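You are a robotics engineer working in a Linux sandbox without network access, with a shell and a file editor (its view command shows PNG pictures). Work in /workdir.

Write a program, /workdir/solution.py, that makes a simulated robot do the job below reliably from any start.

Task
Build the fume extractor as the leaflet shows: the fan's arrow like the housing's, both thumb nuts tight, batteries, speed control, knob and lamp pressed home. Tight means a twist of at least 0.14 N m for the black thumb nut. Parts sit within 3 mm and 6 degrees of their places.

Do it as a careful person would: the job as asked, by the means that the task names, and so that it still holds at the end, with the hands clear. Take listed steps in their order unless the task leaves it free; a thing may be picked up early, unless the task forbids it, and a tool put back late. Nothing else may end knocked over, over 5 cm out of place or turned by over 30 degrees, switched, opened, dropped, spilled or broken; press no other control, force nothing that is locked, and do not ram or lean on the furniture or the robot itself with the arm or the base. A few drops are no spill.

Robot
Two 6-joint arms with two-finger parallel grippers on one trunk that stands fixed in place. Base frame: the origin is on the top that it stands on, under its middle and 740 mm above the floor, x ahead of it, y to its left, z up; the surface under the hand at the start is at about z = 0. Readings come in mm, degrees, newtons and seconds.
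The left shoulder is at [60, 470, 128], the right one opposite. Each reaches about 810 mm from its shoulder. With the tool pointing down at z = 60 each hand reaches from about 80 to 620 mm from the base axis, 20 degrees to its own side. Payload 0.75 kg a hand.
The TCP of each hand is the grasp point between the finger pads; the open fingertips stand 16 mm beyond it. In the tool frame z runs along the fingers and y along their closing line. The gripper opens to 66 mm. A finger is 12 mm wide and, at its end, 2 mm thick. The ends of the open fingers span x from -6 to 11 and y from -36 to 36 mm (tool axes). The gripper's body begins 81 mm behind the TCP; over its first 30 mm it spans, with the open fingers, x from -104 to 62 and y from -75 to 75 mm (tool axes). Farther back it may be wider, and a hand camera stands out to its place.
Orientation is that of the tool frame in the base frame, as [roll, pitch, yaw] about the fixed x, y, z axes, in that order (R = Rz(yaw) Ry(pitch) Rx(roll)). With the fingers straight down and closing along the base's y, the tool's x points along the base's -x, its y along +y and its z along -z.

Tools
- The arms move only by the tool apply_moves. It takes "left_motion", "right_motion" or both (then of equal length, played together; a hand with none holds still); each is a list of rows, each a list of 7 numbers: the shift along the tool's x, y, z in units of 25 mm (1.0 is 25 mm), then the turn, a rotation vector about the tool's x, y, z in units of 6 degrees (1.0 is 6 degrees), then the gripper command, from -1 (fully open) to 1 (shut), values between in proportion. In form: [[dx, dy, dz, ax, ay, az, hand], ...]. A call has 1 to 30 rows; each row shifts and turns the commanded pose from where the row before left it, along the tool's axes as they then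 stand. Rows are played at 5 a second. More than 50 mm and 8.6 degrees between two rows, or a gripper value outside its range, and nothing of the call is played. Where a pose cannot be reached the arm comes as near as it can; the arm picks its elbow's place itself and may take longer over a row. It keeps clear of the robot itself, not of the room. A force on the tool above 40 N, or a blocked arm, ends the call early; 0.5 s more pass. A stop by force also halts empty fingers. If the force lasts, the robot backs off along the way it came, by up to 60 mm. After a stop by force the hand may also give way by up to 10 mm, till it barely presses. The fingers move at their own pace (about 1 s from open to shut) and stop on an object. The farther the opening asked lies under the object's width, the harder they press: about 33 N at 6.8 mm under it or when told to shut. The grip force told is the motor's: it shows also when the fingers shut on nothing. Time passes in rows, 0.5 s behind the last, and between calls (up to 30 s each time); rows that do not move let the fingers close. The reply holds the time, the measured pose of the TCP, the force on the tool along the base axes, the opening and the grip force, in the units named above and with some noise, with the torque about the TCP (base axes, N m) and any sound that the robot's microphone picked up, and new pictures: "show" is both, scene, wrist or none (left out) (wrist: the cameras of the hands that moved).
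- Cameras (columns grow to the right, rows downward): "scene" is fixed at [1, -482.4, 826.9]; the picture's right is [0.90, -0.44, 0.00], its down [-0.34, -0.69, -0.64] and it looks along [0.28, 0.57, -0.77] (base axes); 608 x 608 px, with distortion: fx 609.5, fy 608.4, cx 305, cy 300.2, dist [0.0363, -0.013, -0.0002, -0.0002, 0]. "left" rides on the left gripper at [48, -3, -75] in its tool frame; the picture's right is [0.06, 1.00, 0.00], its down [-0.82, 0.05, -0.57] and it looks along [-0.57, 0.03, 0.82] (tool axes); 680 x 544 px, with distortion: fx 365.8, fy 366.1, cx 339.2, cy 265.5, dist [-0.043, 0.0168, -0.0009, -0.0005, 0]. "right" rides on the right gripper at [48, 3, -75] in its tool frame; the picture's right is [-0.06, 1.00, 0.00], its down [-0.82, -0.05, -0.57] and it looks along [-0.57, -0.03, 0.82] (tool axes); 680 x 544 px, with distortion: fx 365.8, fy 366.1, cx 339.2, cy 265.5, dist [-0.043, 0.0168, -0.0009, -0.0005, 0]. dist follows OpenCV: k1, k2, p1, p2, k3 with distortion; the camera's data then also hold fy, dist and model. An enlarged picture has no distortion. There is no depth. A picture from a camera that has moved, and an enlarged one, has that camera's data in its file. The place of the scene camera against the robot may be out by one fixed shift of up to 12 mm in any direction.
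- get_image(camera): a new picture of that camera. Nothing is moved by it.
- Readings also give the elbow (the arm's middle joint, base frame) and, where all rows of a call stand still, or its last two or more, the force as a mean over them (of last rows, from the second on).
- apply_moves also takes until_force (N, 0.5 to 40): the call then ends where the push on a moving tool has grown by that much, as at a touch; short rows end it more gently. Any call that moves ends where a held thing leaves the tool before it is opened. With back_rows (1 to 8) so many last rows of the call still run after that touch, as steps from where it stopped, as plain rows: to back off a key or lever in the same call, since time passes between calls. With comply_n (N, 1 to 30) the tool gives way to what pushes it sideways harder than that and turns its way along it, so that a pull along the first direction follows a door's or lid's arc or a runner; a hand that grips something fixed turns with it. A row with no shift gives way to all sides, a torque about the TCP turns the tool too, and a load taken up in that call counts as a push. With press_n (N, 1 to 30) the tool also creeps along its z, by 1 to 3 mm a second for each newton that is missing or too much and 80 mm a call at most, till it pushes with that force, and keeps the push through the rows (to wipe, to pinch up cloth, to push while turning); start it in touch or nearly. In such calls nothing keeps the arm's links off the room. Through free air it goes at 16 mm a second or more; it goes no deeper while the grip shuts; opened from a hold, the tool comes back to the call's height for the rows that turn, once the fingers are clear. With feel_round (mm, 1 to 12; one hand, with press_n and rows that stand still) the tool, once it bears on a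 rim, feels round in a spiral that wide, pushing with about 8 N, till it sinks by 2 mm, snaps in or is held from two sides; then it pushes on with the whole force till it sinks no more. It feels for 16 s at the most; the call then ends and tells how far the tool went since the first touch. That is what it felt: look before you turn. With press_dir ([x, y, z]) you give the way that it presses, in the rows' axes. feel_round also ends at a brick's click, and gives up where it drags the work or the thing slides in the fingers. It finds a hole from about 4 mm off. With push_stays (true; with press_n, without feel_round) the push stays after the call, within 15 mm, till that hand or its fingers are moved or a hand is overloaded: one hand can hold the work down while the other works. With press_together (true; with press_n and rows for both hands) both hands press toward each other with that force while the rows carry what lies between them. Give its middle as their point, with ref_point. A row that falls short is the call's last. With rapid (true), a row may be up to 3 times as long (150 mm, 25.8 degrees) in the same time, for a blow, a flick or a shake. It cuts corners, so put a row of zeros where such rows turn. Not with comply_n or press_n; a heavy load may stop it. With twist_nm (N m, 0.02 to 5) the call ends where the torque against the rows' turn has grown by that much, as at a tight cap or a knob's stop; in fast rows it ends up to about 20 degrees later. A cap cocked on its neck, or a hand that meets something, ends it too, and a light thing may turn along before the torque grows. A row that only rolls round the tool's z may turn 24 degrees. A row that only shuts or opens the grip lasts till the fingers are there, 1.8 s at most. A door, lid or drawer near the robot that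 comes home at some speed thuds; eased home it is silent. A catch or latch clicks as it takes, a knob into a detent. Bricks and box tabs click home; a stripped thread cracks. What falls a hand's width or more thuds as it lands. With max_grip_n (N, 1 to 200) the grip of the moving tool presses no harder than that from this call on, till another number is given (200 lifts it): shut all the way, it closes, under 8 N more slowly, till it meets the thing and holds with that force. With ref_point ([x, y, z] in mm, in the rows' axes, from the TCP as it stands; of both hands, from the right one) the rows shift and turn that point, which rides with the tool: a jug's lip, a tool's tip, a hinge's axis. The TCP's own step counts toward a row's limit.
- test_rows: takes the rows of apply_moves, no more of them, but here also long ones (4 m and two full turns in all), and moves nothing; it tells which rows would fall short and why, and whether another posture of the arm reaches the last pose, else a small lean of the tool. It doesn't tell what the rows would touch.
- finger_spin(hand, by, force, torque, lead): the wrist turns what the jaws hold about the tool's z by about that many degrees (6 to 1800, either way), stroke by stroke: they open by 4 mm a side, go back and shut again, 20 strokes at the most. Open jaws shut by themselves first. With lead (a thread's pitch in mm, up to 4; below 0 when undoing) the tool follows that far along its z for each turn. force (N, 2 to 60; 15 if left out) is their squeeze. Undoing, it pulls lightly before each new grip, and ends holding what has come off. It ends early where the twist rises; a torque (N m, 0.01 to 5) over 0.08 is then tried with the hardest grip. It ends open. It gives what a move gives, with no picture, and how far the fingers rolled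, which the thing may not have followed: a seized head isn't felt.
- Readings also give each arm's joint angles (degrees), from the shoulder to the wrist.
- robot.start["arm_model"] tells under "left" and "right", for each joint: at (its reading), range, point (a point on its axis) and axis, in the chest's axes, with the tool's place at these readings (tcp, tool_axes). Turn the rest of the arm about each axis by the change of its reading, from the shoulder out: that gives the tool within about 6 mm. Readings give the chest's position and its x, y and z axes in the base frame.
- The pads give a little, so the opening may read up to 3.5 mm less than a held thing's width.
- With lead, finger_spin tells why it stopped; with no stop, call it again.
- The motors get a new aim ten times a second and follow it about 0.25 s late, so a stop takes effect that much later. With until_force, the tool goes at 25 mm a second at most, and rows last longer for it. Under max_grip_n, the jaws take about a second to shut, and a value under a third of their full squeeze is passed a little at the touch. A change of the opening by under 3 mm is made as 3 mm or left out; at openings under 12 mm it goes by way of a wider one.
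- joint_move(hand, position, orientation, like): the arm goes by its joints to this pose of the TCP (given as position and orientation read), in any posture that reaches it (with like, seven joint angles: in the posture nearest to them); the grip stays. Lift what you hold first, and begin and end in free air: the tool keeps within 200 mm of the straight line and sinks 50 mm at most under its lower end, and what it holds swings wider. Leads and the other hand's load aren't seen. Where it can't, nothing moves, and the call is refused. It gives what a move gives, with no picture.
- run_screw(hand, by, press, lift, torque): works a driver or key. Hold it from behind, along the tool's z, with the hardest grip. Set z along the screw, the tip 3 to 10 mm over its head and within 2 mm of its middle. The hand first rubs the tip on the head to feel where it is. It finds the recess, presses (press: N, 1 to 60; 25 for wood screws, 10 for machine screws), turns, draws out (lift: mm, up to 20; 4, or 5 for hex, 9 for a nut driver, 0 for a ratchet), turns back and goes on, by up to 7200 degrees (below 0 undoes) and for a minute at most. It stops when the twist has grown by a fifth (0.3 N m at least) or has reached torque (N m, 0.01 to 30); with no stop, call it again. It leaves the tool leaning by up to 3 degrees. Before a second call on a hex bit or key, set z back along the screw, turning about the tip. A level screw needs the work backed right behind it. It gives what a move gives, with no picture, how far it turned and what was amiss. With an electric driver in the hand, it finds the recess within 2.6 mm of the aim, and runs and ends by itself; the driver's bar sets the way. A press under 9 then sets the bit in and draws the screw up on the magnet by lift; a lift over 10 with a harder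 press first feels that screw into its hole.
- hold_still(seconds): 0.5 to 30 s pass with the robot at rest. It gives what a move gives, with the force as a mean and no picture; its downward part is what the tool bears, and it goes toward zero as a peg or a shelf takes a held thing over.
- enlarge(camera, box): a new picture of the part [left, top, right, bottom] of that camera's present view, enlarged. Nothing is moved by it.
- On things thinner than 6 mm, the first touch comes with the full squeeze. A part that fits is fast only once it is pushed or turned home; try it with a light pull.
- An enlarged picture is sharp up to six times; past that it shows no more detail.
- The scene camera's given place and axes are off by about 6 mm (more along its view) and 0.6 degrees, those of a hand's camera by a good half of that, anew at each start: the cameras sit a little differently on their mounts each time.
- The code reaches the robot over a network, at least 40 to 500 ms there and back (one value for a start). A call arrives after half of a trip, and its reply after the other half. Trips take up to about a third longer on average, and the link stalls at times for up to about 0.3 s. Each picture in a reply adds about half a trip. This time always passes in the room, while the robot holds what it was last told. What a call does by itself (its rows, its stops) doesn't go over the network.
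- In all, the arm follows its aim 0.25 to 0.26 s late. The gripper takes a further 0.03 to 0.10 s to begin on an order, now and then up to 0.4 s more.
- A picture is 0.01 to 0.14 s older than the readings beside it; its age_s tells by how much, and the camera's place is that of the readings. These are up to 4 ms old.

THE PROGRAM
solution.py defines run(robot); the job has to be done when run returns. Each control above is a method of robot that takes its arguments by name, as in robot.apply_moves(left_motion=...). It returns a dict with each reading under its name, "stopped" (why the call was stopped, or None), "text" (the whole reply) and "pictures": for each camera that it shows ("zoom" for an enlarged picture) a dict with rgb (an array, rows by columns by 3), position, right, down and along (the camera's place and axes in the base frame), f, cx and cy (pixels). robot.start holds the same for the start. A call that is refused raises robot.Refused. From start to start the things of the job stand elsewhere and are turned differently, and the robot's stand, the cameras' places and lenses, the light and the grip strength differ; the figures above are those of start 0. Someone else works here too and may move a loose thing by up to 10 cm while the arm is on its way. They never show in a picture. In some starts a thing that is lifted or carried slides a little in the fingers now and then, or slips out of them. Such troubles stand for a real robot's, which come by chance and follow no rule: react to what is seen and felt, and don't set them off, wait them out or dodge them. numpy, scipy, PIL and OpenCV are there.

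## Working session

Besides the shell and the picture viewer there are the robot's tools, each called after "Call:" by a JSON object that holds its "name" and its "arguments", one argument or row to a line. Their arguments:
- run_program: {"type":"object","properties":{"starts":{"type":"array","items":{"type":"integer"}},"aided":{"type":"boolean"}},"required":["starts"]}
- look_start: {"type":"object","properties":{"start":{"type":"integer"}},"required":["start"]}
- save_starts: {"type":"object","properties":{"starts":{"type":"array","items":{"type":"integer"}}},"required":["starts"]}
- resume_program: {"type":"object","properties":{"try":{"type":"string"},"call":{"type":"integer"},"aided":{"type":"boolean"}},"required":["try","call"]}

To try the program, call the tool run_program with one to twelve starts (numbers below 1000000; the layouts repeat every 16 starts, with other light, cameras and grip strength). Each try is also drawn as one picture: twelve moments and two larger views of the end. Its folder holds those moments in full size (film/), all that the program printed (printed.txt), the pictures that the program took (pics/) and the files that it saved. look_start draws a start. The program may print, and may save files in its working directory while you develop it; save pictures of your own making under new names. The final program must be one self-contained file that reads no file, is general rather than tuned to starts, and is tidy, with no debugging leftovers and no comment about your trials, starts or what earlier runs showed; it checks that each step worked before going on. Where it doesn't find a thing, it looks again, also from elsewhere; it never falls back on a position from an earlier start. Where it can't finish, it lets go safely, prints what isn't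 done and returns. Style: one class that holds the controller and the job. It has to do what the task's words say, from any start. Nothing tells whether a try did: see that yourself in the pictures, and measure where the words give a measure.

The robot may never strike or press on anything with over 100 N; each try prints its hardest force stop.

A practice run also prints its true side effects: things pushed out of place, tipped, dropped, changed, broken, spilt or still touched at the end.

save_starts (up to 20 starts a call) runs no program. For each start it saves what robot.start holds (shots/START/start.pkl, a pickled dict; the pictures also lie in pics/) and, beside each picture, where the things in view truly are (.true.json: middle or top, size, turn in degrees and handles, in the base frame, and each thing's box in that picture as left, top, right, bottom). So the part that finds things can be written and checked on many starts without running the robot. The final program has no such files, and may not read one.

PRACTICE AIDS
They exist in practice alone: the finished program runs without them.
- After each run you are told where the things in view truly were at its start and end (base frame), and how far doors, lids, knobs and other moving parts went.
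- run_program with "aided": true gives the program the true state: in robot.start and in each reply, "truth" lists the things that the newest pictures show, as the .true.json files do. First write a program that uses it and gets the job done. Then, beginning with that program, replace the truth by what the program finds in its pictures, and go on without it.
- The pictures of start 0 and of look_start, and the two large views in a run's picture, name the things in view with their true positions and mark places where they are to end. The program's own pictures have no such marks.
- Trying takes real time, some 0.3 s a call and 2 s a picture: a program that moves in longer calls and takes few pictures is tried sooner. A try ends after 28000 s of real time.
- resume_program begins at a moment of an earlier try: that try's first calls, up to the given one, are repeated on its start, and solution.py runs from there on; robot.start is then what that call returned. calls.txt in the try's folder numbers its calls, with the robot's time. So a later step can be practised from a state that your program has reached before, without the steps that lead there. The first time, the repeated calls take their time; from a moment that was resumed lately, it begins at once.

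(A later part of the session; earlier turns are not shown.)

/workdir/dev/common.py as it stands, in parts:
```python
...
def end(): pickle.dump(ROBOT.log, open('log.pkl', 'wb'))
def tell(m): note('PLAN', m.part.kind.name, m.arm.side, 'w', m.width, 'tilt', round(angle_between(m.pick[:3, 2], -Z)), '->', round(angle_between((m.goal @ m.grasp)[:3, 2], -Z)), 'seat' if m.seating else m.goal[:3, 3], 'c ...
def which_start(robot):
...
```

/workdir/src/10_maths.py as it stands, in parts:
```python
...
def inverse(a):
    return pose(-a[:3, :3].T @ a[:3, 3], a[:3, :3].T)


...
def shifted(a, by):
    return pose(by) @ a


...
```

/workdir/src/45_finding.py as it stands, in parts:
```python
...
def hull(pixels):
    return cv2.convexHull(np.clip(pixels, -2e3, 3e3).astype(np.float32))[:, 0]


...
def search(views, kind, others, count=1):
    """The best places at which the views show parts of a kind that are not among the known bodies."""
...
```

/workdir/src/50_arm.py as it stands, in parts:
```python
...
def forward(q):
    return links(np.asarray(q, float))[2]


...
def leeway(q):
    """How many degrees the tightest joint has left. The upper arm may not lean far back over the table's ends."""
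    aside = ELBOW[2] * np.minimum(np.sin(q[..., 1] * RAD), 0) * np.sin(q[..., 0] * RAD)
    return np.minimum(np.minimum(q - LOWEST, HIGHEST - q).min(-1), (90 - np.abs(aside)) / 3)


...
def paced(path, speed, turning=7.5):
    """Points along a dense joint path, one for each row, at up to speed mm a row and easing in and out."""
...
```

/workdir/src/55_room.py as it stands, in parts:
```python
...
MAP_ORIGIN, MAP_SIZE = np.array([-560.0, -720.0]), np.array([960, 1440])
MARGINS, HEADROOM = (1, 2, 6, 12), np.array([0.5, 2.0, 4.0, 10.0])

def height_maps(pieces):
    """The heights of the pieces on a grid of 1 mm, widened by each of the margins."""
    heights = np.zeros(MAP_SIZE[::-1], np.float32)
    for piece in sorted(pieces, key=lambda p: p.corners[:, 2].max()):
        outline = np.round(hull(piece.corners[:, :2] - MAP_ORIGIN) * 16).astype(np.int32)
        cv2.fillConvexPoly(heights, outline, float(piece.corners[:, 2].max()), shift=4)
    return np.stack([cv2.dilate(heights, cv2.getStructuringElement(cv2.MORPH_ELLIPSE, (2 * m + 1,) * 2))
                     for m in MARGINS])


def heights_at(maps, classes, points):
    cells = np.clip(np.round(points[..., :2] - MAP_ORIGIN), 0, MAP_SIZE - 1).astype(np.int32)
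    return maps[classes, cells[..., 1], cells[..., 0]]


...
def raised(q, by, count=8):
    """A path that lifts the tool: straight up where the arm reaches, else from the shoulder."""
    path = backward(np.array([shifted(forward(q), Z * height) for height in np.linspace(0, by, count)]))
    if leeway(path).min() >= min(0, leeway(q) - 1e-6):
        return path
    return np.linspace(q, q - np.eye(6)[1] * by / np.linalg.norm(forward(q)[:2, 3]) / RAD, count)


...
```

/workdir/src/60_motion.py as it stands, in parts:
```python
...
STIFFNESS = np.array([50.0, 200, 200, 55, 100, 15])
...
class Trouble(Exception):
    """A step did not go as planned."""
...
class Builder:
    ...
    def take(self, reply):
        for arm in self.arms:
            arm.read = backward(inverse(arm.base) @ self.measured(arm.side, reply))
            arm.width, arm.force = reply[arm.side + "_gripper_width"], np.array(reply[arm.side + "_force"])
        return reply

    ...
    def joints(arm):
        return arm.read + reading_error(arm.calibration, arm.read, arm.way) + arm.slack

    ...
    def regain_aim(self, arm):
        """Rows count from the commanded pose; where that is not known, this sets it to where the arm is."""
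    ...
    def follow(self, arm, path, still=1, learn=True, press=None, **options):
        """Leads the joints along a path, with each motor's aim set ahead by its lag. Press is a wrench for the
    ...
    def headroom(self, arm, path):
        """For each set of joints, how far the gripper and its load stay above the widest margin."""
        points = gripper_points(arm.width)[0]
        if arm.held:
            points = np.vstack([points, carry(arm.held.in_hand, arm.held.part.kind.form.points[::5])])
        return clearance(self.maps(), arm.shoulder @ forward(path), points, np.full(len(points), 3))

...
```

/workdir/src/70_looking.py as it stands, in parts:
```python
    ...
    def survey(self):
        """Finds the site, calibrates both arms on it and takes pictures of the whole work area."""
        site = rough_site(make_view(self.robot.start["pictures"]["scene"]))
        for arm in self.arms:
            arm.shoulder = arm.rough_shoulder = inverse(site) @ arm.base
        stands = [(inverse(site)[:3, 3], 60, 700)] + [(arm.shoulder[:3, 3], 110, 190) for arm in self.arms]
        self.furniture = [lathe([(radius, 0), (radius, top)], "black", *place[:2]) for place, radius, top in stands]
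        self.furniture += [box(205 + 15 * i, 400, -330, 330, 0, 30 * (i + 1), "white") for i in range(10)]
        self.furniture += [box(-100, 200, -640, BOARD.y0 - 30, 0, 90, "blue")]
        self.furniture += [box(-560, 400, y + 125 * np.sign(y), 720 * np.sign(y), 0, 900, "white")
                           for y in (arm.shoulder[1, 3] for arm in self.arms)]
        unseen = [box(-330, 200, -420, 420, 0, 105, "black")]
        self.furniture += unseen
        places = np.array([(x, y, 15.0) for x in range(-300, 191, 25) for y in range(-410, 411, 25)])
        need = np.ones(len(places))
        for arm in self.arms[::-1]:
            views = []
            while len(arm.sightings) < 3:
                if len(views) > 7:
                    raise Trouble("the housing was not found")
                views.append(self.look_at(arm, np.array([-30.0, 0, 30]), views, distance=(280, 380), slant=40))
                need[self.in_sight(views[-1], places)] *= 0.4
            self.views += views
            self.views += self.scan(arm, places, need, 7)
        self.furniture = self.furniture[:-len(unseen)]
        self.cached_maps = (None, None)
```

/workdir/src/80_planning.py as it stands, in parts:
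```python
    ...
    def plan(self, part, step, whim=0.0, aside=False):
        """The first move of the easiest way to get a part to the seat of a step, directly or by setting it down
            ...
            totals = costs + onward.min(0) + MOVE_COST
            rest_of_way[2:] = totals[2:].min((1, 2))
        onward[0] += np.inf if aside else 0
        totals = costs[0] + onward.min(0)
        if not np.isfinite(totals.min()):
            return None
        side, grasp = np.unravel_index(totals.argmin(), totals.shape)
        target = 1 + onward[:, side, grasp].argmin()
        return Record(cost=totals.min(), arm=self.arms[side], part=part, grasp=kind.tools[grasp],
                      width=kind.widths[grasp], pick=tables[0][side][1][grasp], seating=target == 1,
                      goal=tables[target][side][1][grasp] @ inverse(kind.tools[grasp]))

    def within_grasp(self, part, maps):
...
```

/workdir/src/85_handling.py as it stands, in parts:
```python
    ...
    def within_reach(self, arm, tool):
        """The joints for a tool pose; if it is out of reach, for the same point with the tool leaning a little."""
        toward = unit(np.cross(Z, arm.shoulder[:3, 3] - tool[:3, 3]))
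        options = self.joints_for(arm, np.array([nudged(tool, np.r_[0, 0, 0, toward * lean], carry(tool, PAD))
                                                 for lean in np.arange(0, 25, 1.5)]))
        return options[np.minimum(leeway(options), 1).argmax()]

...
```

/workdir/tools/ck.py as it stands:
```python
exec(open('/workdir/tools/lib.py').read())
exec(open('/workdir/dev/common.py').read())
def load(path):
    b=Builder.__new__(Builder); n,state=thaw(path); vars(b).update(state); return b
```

```bash
cd /workdir; f(){ grep -v " look " runs/013_start$1/notes.txt | sed 's/array//g; s/  */ /g' | cut -c1-190; }; f 7 | sed -n '11,200p'; echo; f 9 | sed -n '10,200p'
```

```text
[57 196s] settle from [ 0.18 -0.12 0.11 -0.05 -0.06 0.2 ] to [ 0.18 -0.12 0.11 -0.05 -0.06 0.2 ]
[57 196s] POKE 27 0
[58 199s] push 3 miss [ 1.45 -2.53 7.52 -0.74 -0.34 -0.26] F [-1.1 0.3 27.8]
[64 210s] settle from [ 1.11 0.28 -0.46 0.29 0.19 0.33] to [ 0.41 0.11 -0.15 -0.04 -0.08 0.02]
[64 210s] POKE 27 25
[65 213s] push 3 miss [ 0.77 -2.24 8.01 -0.91 -0.31 -0.12] F [-2.9 8.8 30.7]
[71 224s] settle from [-0.17 0.41 -0.59 0.17 0.18 -0.06] to [-0.16 0.27 -0.48 0.08 0.09 -0.06]
[71 224s] POKE 31 45
[72 227s] push 3 miss [ 1.11 -2.45 7.33 -0.74 -0.47 -0.14] F [ 0.2 4.5 32.2]
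[79 240s] settle from [-0.11 -0.54 -0.09 0.02 -0.04 -0.12] to [ 0.44 0.98 -0. 0.24 0.13 -0.17]
[79 240s] POKE 33 80
[80 243s] push 3 miss [ 2.02 -3.05 7.23 -0.85 -0.38 -0.14] F [-0.1 6.3 29.7]
[84 251s] spot [-270. -155.]
[87 260s] push 3 miss [ 1.23 0.94 1.8 0.32 0.24 -0.56] F [-1.3 -1.9 10.8]
[87 260s] PRESS (0, 0, 0) [ 89.63 10.44 120.57 0.1 48.75 89.04]
[88 262s] (0, 0, -8) F [-2. 0.4 6.9] moved [ 1.23 0.94 -0.2 0.32 0.24 -0.56]
[89 264s] (0, 0, -16) F [-0.7 -3.4 12.3] moved [ 1.2 0.94 -0.18 0.22 0.35 -0.56]
[90 266s] (4, 0, -16) F [-5.3 7.6 11.2] moved [ 1.2 0.89 -0.1 0.34 0.34 -0.56]
[91 268s] (-4, 0, -16) F [ 7. -6.3 19.5] moved [ 1.29 1.04 -0.17 0.03 0.25 -0.55]
[92 270s] (0, 4, -16) F [-0.4 3.7 13. ] moved [ 1.26 0.92 -0.06 0.34 0.55 -0.55]
[93 272s] (0, -4, -16) F [-0.6 1.1 22.9] moved [ 1.2 0.91 -0.17 0.52 0.44 -0.56]
[94 274s] (0, 0, -22) F [ 0.9 -6.3 25.1] moved [ 1.28 1.03 -0.14 0.36 0.44 -0.56]
[95 276s] (0, 0, -8) F [ 0.8 -0.8 4.8] moved [ 1.21 1.08 -0.17 0.26 0.24 -0.56]
[97 281s] press_n 20 F [-1.2 -9.3 24.9] moved [ 1.39 3.4 -0.17 0.86 0.24 -0.56]
[102 291s] push 3 miss [-0.46 -0.58 4.66 0.03 -0.59 0.33] F [-0.3 -8.9 18.2]
[102 291s] PRESS (0, -35, 0) [110.64 18.03 117.73 -38.05 63.48 132.53]
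[103 293s] (0, 0, -8) F [-1.2 3.2 7. ] moved [-0.46 -0.57 2.66 0.11 -0.59 0.29]
[104 295s] (0, 0, -16) F [ 1. -5.3 19.5] moved [-0.5 -0.37 2.66 -0.18 -0.68 0.49]
[105 297s] (4, 0, -16) F [-9.4 6.3 12.9] moved [-0.29 -0.54 2.75 0.29 0.01 0.01]
[106 299s] (-4, 0, -16) F [ 7.7 -3.6 17.9] moved [-0.45 -0.33 2.55 -0.18 -0.97 0.47]
[107 301s] (0, 4, -16) F [-2.5 1.4 11.3] moved [-0.38 -0.54 2.75 0.3 -0.29 0.41]
[108 303s] (0, -4, -16) F [ 2.2 0. 18.5] moved [-0.44 -0.38 2.67 -0.09 -0.88 0.44]
[109 305s] (0, 0, -22) F [-3.3 5.8 18.9] moved [-0.27 -0.52 2.75 0.37 0.01 0.18]
[110 307s] (0, 0, -8) F [ 1.4 -5.4 11.3] moved [-0.5 -0.4 2.65 -0.1 -0.77 0.43]
[112 312s] press_n 20 F [-4.1 -7.4 21. ] moved [-0.61 -0.53 2.66 0.6 -1.29 0.05]
[116 320s] TROUBLE a straight move is out of reach

[40 114s] CHECKPOINT inventory
[40 114s] PLAN lamp right w 14.2 tilt 23 -> 63 seat cost 30
[43 134s] part lamp [ 77.6 -312.09 16.78] axis [0.9 0.42 0.06]
[45 137s] part lamp [ 77.77 -311.88 16.99] axis [0.91 0.41 0.05]
[46 138s] settle from [ 1.28 -2.43 -0.71 -0.01 -0.83 0.9 ] to [-0.35 -0.02 -0.39 0.01 -0.01 -0.16]
[48 140s] settle from [ 1.5 1.41 -0.77 0.19 -0.18 0.24] to [ 0.31 0.07 -0.93 -0.19 0.15 0.22]
[49 141s] opening 0 15.3 moved [ 0.1 -0.5 0.89 0.04 -0.09 -0.1 ]
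[53 150s] load 0.66 change [ 0.26 0.41 0.71 -0.13 -3.25 0.24] vs nominal [ 0.96 0.41 0.03 -0.13 -3.47 0.24] w 15.3
[55 153s] load 0.69 change [-0.01 -0.06 0.14 -0.01 -0.58 0.01] vs nominal [ 0.94 0.35 0.18 -0.14 -4.05 0.25] w 15.1
[61 158s] settle from [ 0.71 1.05 1.43 -0.19 -0.34 0.18] to [-0.65 0.39 0.55 0.24 0.01 -0.08]
[62 160s] push 2.0 miss [ 0.7 -0.32 -0.62 0.09 -0.44 0.07] F [-1.1 -7.7 6.2]
[62 160s] CHECKPOINT entered
[63 163s] push 2.0 miss [ 1. -0.11 5. 0.21 -0.44 -0.56] F [ -2.4 -16.5 7.3]
[63 163s] height 3.386693198599872
[64 163s] load 0.61 change [-0.16 -0.17 0. -0.09 0.35 0.13] vs nominal [ 0.78 0.18 0.18 -0.22 -3.7 0.38] w 15.1
[65 166s] PRESSED 12 height 1.276896569959689 [-0.16 1.38 1.28 1. -0.52 -0.65] [-3.2 -5.9 14.4]
[67 168s] load 0.63 change [-0.28 -0.42 0.02 -0. -1.2 -0.01] vs nominal [ 0.49 -0.25 0.21 -0.23 -4.9 0.37] w 14.8
[67 168s] height 1.9388225330082918
[68 171s] TEXT heard: snap
[68 171s] PRESSED 20 height 0.2715734511122747 [ 0.23 1.83 0.27 0.7 -3.08 -0.77] [-2.8 0.3 21.3]
[70 173s] load 0.61 change [ 0.13 -0.32 -0.58 0.48 -0.78 -0.76] vs nominal [ 0.62 -0.58 -0.36 0.21 -5.68 -0.41] w 14.8
[70 173s] height 0.44905893494782845
[71 175s] PRESSED 28 height -6.010675607569944 [-1.12 3.29 -6.01 0.11 -5.02 -1.11] [-6.1 -7.7 25.4]
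[73 177s] load 0.33 change [ 0. -0. -0. 0. 0. 0.] vs nominal [ 0.62 -0.58 -0.36 0.21 -5.68 -0.41] w 14.0
[73 177s] height -6.026224494673265
[75 181s] opening 30.2 29.9 moved [-0.09 0. 0. -0. 0. 0.1 ]
[77 184s] VERIFY lamp q0.09 s0.24 [-0.84 3.57 -6.17 -0.51 -4.62 -1.11]
[77 184s] CHECKPOINT lamp
[77 184s] PLAN speed control right w 30 tilt 42 -> 48 [-205. 135. 0.] cost 73
[79 193s] part speed control [ 16.32 -360.67 21.74] axis [ 0.9 0.44 -0. ]
[81 196s] part speed control [ 16.17 -360.38 21.61] axis [ 0.9 0.44 -0. ]
[83 198s] settle from [-2.13 -0.12 -1.02 -0.03 0.09 0.06] to [-0.66 0.46 -1.37 0.09 0.16 -0.11]
[87 202s] settle from [-1. -0.33 -0.32 0. -0.01 0.02] to [-1.81 -0.72 -0. -0.11 0.08 0.02]
[88 203s] opening 0 28.9 moved [-0.78 -0.69 -0.48 -0.14 0.26 -0. ]
[89 205s] TROUBLE there is no free way for the arm
[92 208s] load 0.74 change [-0.5 -0.19 -0.86 -0.06 -0.09 0.01] vs nominal [-1.94 -0.19 -2.16 -0.06 -0.21 0.01] w 28.9
[95 212s] settle from [-1.85 -1.32 1.17 -0.11 0.14 -0.02] to [-0.79 -1.16 -0.58 -0.14 -0.05 0.08]
[96 214s] push 1.5 miss [ 0.53 0.27 0.76 -0. 0.1 -0.08] F [-10. -6.4 4.1]
[98 216s] opening 46 46.0 moved [-0.19 -0.1 0.41 -0.05 0.09 0.1 ]
[99 218s] PLAN knob right w 19.5 tilt 3 -> 3 seat cost 9
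[101 222s] part knob [126.18 -87.36 15.76] axis [0.01 0.01 1. ]
[103 225s] part knob [126.16 -87.3 15.85] axis [0.01 0.01 1. ]
[105 226s] settle from [-0.74 -0.43 -1.9 0.15 -0.12 -0.11] to [ 0.41 0.02 -1.16 0.15 -0.11 -0.01]
[109 230s] settle from [-0.46 -0.86 -0.47 0.02 0.03 0.04] to [-0.61 -1.02 -0.12 -0.08 0.14 0.04]
[110 232s] opening 0 19.0 moved [ 0.41 -0.2 -0.09 -0.15 -0.14 -0.01]
[114 243s] load 0.84 change [-0.21 -0.21 0.4 -0.28 -0.61 0.02] vs nominal [-1.34 -0.21 0.32 -0.28 -0.76 0.02] w 19.0
[116 246s] load 0.83 change [-0.15 0.06 0.32 -0.2 -0.46 0. ] vs nominal [-1.5 -0.14 0.63 -0.47 -1.22 0.03] w 19.0
[119 248s] settle from [ 1.59 -0.23 0.88 -0.28 0.25 -0.09] to [ 0.06 -0.08 -0.44 -0.32 0.06 -0.1 ]
[120 251s] push 2.0 miss [-1.4 -0.03 -2.68 -0.03 0.21 -0.09] F [0.4 2.8 3.8]
[120 251s] CHECKPOINT entered
[121 253s] push 2.0 miss [-3.05 1.76 1.99 0.26 0.19 0.11] F [-1.5 0.6 6.6]
[121 253s] height -2.696607573365796
[122 254s] load 0.74 change [-0.06 -0.01 0.15 -0.32 -0.39 0.01] vs nominal [-1.56 -0.15 0.77 -0.79 -1.61 0.04] w 19.0
[123 256s] PRESSED 12 height -10.24281676710455 [ -6.39 2.34 -10.24 -0.24 0.21 0.58] [-6. -5.6 15.5]
[125 258s] load 0.76 change [ 0.4 0.01 -0.59 -0.21 0.96 0.01] vs nominal [-1.15 -0.14 0.2 -1.01 -0.65 0.06] w 19.0
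[125 258s] height -8.556955595439732
[126 261s] PRESSED 20 height -20.886912692549817 [-13.52 15.39 -20.89 2.47 -1.45 1.49] [-3.5 -0.5 21.7]
[128 262s] load 0.81 change [ 0.04 0.07 -0.1 -0.27 -1.99 0. ] vs nominal [-1.11 -0.07 0.06 -1.28 -2.64 0.05] w 19.0
[128 262s] height -20.277543398876094
[129 265s] PRESSED 28 height -21.2920570154748 [-12.77 23.7 -21.29 3.62 -0.7 1.56] [-2.8 -7.3 31.6]
[131 267s] load 0.73 change [-0.03 -0.24 -0.42 -0.41 -1.04 0.01] vs nominal [-1.14 -0.3 -0.38 -1.69 -3.68 0.06] w 19.2
[131 267s] height -20.53771610524491
[133 269s] opening 23.5 23.1 moved [-1.29 -1.01 0.14 -0.39 0.23 0.09]
[135 272s] VERIFY knob q0.02 s0.14 [-14.36 23.21 -21.47 2.75 -0.14 1.63]
[135 272s] CHECKPOINT knob
[135 272s] PLAN battery right w 38 tilt 37 -> 52 [-220. -115. 0.] cost 76
[139 288s] part battery [ -96.31 -120.08 17.99] axis [1. 0. 0.01]
[141 291s] part battery [ -95.73 -120.74 19.89] axis [1. 0.01 0.02]
[142 292s] settle from [-1.11 0.38 -2.23 0.33 0.98 -0.28] to [-0.61 -0.14 -1.66 -0.3 0.07 -0.04]
[146 296s] settle from [0.76 1.25 4.13 0.4 0.11 0.15] to [ 1.11 1.94 3.33 0.74 -0.04 0.06]
[147 297s] opening 0 37.2 moved [-0. 0.1 -0. -0. -0. -0.1]
[151 307s] load 0.96 change [ 0.02 -0.1 0.79 0.27 1.14 -0.7 ] vs nominal [-0.97 -0.11 4.14 0.27 1.19 -0.7 ] w 37.2
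[152 309s] settle from [ 0.31 0.72 -0.28 0.07 -0.37 -0.02] to [ 0.31 0.72 -0.28 0.07 -0.37 -0.02]
[153 311s] push 1.5 miss [ 0.12 1.03 1.03 0.11 0.46 -0.61] F [-0.6 -0.4 7.2]
[155 313s] opening 54 54.3 moved [ 0.1 0. -0. 0.06 0. 0.02]
[157 316s] VERIFY battery q0.65 s0.85 [-0.45 0.2 -0.81 -0.24 -0.36 -0.97]
[157 316s] PLAN battery right w 20 tilt 3 -> 3 seat cost 8
[157 316s] TROUBLE there is no free way for the arm
[157 316s] PLAN battery left w 20 tilt 3 -> 3 seat cost 8
[158 324s] TROUBLE there is no free way for the arm
```

```bash
cd /workdir; cat tools/plantest.py
```

```text
exec(open('/workdir/tools/findtest.py').read().split("if __name__")[0])
def builder(s):
    views,arms=load(s);b=Builder.__new__(Builder);b.random=np.random.default_rng(0);b.arms=arms;b.views=views;b.cached_maps=(None,None);b.parts=[]
    site=inverse(arms[0].shoulder@inverse(arms[0].base))
    stands = [(inverse(site)[:3, 3], 60, 700)] + [(arm.shoulder[:3, 3], 110, 190) for arm in arms]
    b.furniture = [lathe([(radius, 0), (radius, top)], "black", *place[:2]) for place, radius, top in stands]
    b.furniture += [box(205 + 15 * i, 400, -330, 330, 0, 30 * (i + 1), "white") for i in range(10)]+[box(-100, 200, -640, BOARD.y0 - 30, 0, 90, "blue")]
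    f=f'/tmp/parts{s}.pkl'
    if not os.path.exists(f):
        b.examine=lambda part:True;b.inventory();b.read_arrow=None
        p=b.parts[0];p.pose=arrow_turn(p.views,FAN,p.pose,b.bodies(p))[0]
        pickle.dump([p.pose for p in b.parts],open(f,'wb'))
    b.parts=[Record(kind=k,pose=p,fitted=False,views=[]) for (k,_),p in zip(STEPS,pickle.load(open(f,'rb')))]
    return b
if __name__=='__main__':
  for s in map(int,sys.argv[1:]):
    b=builder(s);print('==',s,end=' ');t0=time.time()
    tl=lambda t:round(angle_between(t[:3,2],-Z))
    def say(m): print(f' {m.arm.side[0]}w{m.width:.0f} {tl(m.pick)}>{tl(m.goal@m.grasp)}',end='');m.part.pose=m.goal
    for step,(kind,seat) in enumerate(STEPS):
        for i,p in enumerate(b.parts):
            if step in (0,6) and i>6 and p.pose is not None and not b.within_grasp(p,b.maps(p,STEPS[:i])):
                m=b.plan(p,i,aside=True);print('ASIDE',p.kind.name,carry(p.pose,p.kind.middle).round(),end='');m and say(m);print(' |',end=' ')
        ps=[p for p in b.parts if p.kind is kind and not p.fitted and p.pose is not None]
        if not ps: print(kind.name,'none');continue
        ms=[b.plan(p,step) for p in ps];ms=[m for m in ms if m]
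        if not ms: print(kind.name,'NO PLAN',end=' | ');ps[0].pose=pose(seat);ps[0].fitted=True;continue
        m=min(ms,key=lambda m:m.cost);p=m.part
        if 0<step<7 and m.cost<20: p.pose=m.goal;p.fitted=True;continue
        print(kind.name.split()[0][:4],round(m.cost),end=':')
        for i in range(5):
            say(m)
            if m.seating: break
            m=b.plan(p,step)
        p.fitted=True;print(' |',end=' ')
    print(round(time.time()-t0),'s')
```

```bash
cd /workdir; python3 - <<'E'
import cv2,numpy as np,os
print(sorted(int(f[:-4]) for f in os.listdir('runs/013_start7/looks')))
fs=['runs/013_start7/looks/%d.jpg'%n for n in sorted(int(f[:-4]) for f in os.listdir('runs/013_start7/looks'))]
ims=[cv2.imread(f) for f in fs[:2]]+[cv2.imread(f'runs/013_start9/looks/{n}.jpg') for n in (55,77)]
im=np.vstack([np.hstack(ims[:2]),np.hstack(ims[2:])])
cv2.imwrite('pics/m.png',im)
E
```

```text
[54, 59, 66, 73, 81]
```

View /workdir/pics/m.png

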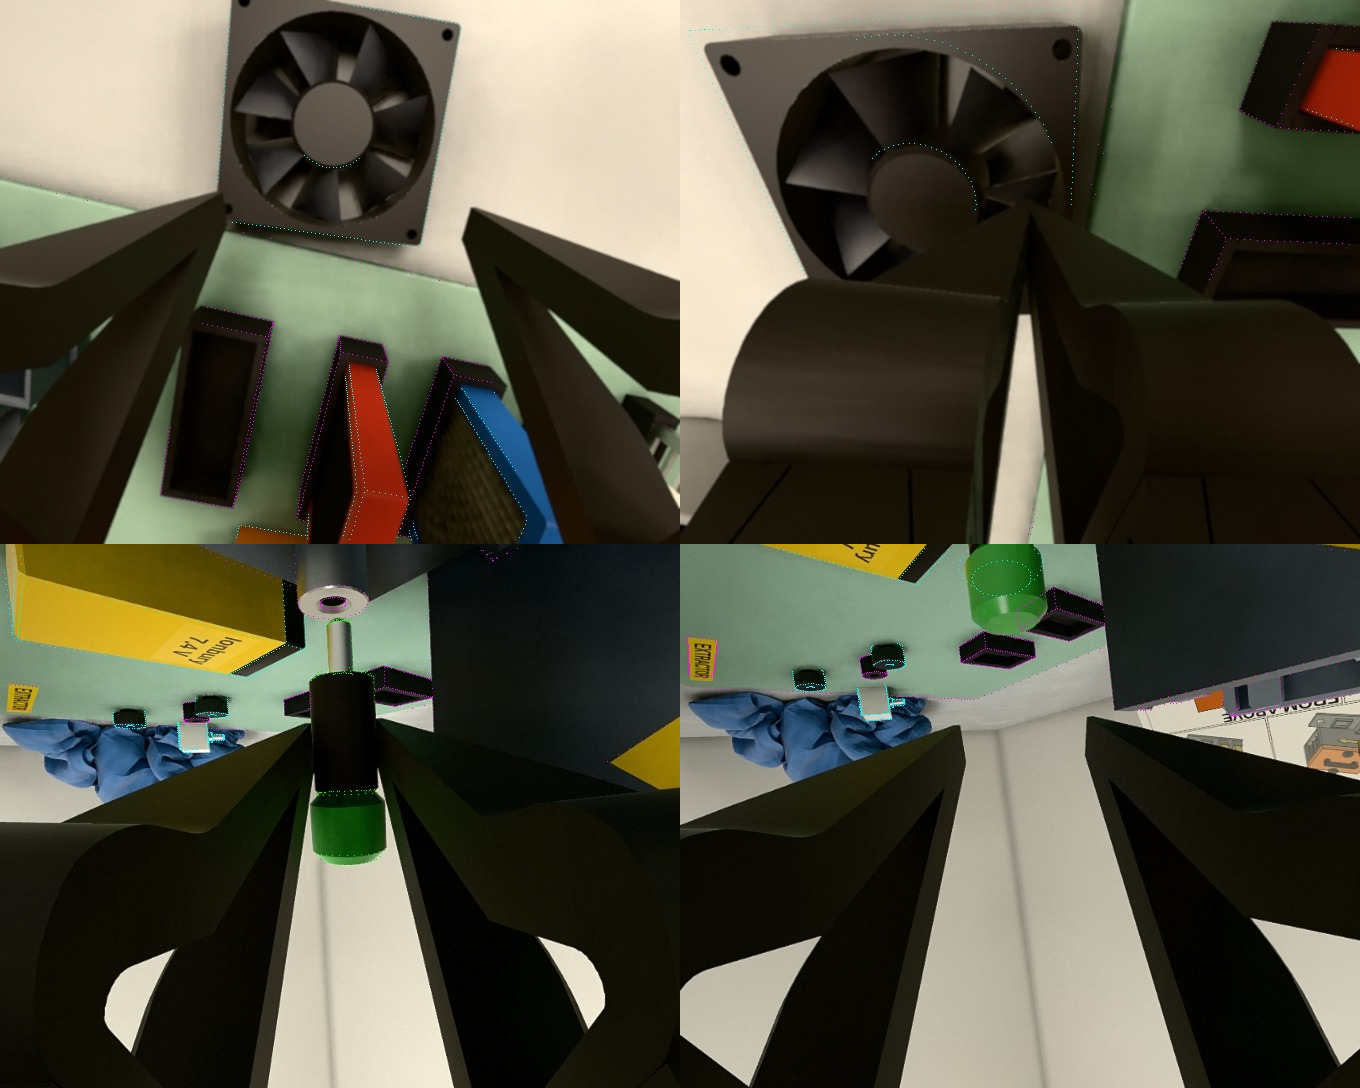

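```bash
cd /workdir; cat > /tmp/t.py <<'E'
exec(open('/workdir/tools/ck.py').read())
def at(b,s,n):
    log=pickle.load(open(f'/workdir/runs/013_start{s}/log.pkl','rb'));b.take(log[n-1][2])
def why(b,arm,q,name):
    print(name,q,'lee',leeway(q).round(1),'tcp',(arm.shoulder@forward(q))[:3,3],[(by,round(float(leeway(raised(q,by)[-1]))),round(float(b.headroom(arm,raised(q,by)[-1:])[0]))) for by in (0,30,75,140,250)])
b=load('/workdir/runs/013_start6/ck37.pkl')
m=min((b.plan(p,9) for p in b.parts[9:11]),key=lambda m:m.cost);arm=m.arm;at(b,6,49)
arm.held=Record(part=m.part,in_hand=inverse(m.grasp));m.part.pose=None
why(b,arm,b.joints(arm),'start');why(b,arm,b.within_reach(arm,shifted(m.goal@m.grasp,22*Z)),'goal')
b=load('/workdir/runs/013_start9/ck135.pkl');at(b,9,157)
for arm in b.arms: why(b,arm,b.joints(arm),'s9 '+arm.side)
b=load('/workdir/runs/013_start3/ck60.pkl');at(b,3,92)
for arm in b.arms: why(b,arm,b.joints(arm),'s3 '+arm.side)
m=b.plan(b.parts[7],8);print(m.arm.side);why(b,m.arm,b.within_reach(m.arm,shifted(m.goal@m.grasp,28*Z)),'goal')
at(b,3,73);why(b,b.arms[1],b.joints(b.arms[1]),'s3 73')
at(b,5,19);
for arm in b.arms: why(b,arm,b.joints(arm),'s5 '+arm.side)
E
python3 /tmp/t.py
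```

```text
start [ 85.34  40.1   74.26 -14.74 100.95 -21.9 ] lee 21.0 tcp [-187.82 -100.54   38.23] [(0, 21, -603), (30, 17, -573), (75, 11, -528), (140, 21, -389), (250, 21, -306)]
goal [  37.72   28.58   98.16   47.16   83.55 -132.24] lee 30.0 tcp [ -64.55 -153.15   61.87] [(0, 30, 12), (30, 30, 42), (75, 30, 87), (140, 23, 152), (250, 10, 262)]
s9 left [ -1.01 -37.99 118.23   0.08 100.24  -1.31] lee 21.8 tcp [-115.49  449.25  252.34] [(0, 22, 68), (30, 16, 98), (75, 9, 143), (140, -4, 110), (250, -45, 206)]
s9 right [  60.3    24.46   95.93   44.84   92.91 -131.01] lee 29.1 tcp [-209.4  -112.78  107.52] [(0, 29, 61), (30, 26, 91), (75, 21, 136), (140, 13, 201), (250, 11, 288)]
s3 left [ -0.22 -38.36 118.3    0.26  99.9   -0.53] lee 22.1 tcp [-118.2   443.21  252.99] [(0, 22, 101), (30, 17, 131), (75, 9, 176), (140, -5, 111), (250, -45, 206)]
s3 right [ 36.5   15.21 105.35  -0.38  58.9  -12.52] lee 30.0 tcp [  47.59 -258.44   49.63] [(0, 30, 4), (30, 30, 34), (75, 30, 79), (140, 30, 144), (250, 16, 254)]
right
goal [65.51 42.85 37.17 -0.08 99.97  4.91] lee 19.2 tcp [-43.5    1.73 160.  ] [(0, 19, 8), (30, 5, 38), (75, 19, 82), (140, 19, 155), (250, 19, 258)]
s3 73 [ 84.98  61.47  25.22  -4.25  86.34 -19.71] lee 4.5 tcp [-199.35  121.29   39.17] [(0, 5, 12), (30, 7, 40), (75, 7, 80), (140, 7, 137), (250, 7, -378)]
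s5 left [  0.27 -37.48 118.05   2.59  99.6    0.76] lee 22.4 tcp [-114.49  452.47  252.02] [(0, 22, 124), (30, 17, 154), (75, 9, 199), (140, -3, 111), (250, -42, 79)]
s5 right [100.67 -11.62 105.86 -22.68  98.31 -29.91] lee 10.2 tcp [-243.45 -225.94  232.34] [(0, 10, 200), (30, 10, 230), (75, 10, 275), (140, -35, 143), (250, -59, -381)]
```

```bash
cd /workdir; cat > tools/ed.py <<'E'
import re
def sub(f,a,b,n=1):
    f='/workdir/'+f;s=open(f).read(); assert a in s,(f,a); open(f,'w').write(s.replace(a,b,n))
def method(f,name,text):
    """replaces a whole method or function"""
    f='/workdir/'+f;s=open(f).read()
    m=re.search(r'^( *)(@staticmethod\n *)?def '+name+r'\(',s,re.M);assert m,(f,name)
    ind=m.group(1);rest=s[m.end():]
    e=re.search(r'\n\n+(?= {0,%d}\S)'%len(ind),rest)
    end=m.end()+(e.start() if e else len(rest.rstrip()))
    tail=s[end:]
    open(f,'w').write(s[:m.start()]+text.strip('\n')+tail if text.strip() else s[:m.start()]+tail.lstrip('\n'))
E
python3 - <<'E'
import sys;sys.path.insert(0,'/workdir/tools')
from ed import *
method('src/55_room.py','height_maps','''
def height_maps(pieces):
    """The heights of the pieces on a grid of 1 mm, widened by each of the margins. Walls are kept farther off
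    at work than on the way, so that there is always a way out."""
    heights = np.zeros(MAP_SIZE[::-1], np.float32)
    for piece in sorted(pieces, key=lambda p: p.corners[:, 2].max()):
        outline = np.round(hull(piece.corners[:, :2] - MAP_ORIGIN) * 16).astype(np.int32)
        cv2.fillConvexPoly(heights, outline, float(piece.corners[:, 2].max()), shift=4)
    walls = heights * (heights > 400)

    def widened(layer, by):
        return cv2.dilate(layer, cv2.getStructuringElement(cv2.MORPH_ELLIPSE, (2 * by + 1,) * 2))
    return np.stack([np.maximum(widened(heights - walls, m), widened(walls, 10 * (m < 12))) for m in MARGINS])
''')
sub('src/70_looking.py','y + 125 * np.sign(y)','y + 118 * np.sign(y)')
method('src/60_motion.py','travel','''
    def route(self, arm, start, goal):
        """A free way between two sets of joints: up as far as needed and across, by a detour if need be; and down."""
        def free(*stops):
            path = np.vstack([np.linspace(a, b, 12 + int(np.abs(a - b).max() / 2)) for a, b in zip(stops, stops[1:])])
            return path if self.headroom(arm, path).min() >= 0 else None

        ups, downs = ([path for path in (raised(q, by) for by in (0, 15, 30, 50, 75, 105, 140, 190, 250))
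                       if leeway(path[-1]) > -6 and self.headroom(arm, path[-1:])[0] >= 0] for q in (start, goal))
        pairs = sorted(itertools.product(range(len(ups)), range(len(downs))), key=lambda p: sum(p) + max(p) / 9)
        middle = (start + goal) / 2
        detours = self.random.uniform([middle[0] - 35, -15, 45, -35, 65, -100],
                                      [middle[0] + 35, 30, 105, 35, 110, 100], (60, 6))
        detours = sorted(detours[(self.headroom(arm, detours) > 10) & (leeway(detours) > 0)],
                         key=lambda q: np.linalg.norm(q - middle))
        for via in [[]] + [[q] for q in detours]:
            for i, j in pairs[::-len(pairs) // 5] if via and pairs else pairs:
                across = free(ups[i][-1], *via, downs[j][-1])
                if across is not None:
                    return np.vstack([ups[i], across]), downs[j][::-1]
        raise Trouble("there is no free way for the arm")

    def travel(self, arm, goal, speed=44.0):
        self.regain_aim(arm)
        start = self.joints(arm)
        if np.abs(goal - start).max() > 25:
            arm.slack = np.zeros(6)
        for path, pace in zip(self.route(arm, start, goal), (speed, 18.0)):
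            if np.abs(path[-1] - path[0]).max() > 0.01 and self.follow(arm, paced(path, pace))["stopped"]:
                raise Trouble("the arm was stopped on its way")
''')
sub('src/80_planning.py','''        return Record(cost=totals.min(), arm=self.arms[side], part=part, grasp=kind.tools[grasp],
                      width=kind.widths[grasp], pick=tables[0][side][1][grasp], seating=target == 1,
                      goal=tables[target][side][1][grasp] @ inverse(kind.tools[grasp]))
''','''        pick, place = (tables[i][side][1][grasp] for i in (0, target))
        return Record(cost=totals.min(), arm=self.arms[side], part=part, width=kind.widths[grasp], pick=pick,
                      seating=target == 1, goal=place @ inverse(pick) @ part.pose)
''')
sub('dev/common.py',"(m.goal @ m.grasp)[:3, 2]","(m.goal @ inverse(m.part.pose) @ m.pick)[:3, 2]")
E
python3 - <<'E'
import json,glob
for s in (4,7,12):
    d=json.load(open(sorted(glob.glob(f'/workdir/shots/{s}/pics/*scene*.true.json'))[0]))
    print(s,[(t['name'].split()[-1],t['centre'][0]-333,t['centre'][1]-22,t['yaw']) for t in (d if isinstance(d,list) else d['things']) if 'centre' in t and (t['centre'][0]<260 and t['centre'][1]>0 or 'fan' in t['name'])])
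print([(s,[(t['centre'][0]-333,t['centre'][1]-22) for t in json.load(open(sorted(glob.glob(f'/workdir/shots/{s}/pics/*scene*.true.json'))[0])) if 'fan' in t['name']]) for s in range(16)])
E
```

```text
4 [('fan', -208.0, 156.0, -5.0)]
7 [('fan', -186.0, 176.0, 97.0)]
12 [('fan', -198.0, -15.0, -122.0)]Traceback (most recent call last):
  File "<stdin>", line 5, in <module>
TypeError: string indices must be integers, not 'str'
```

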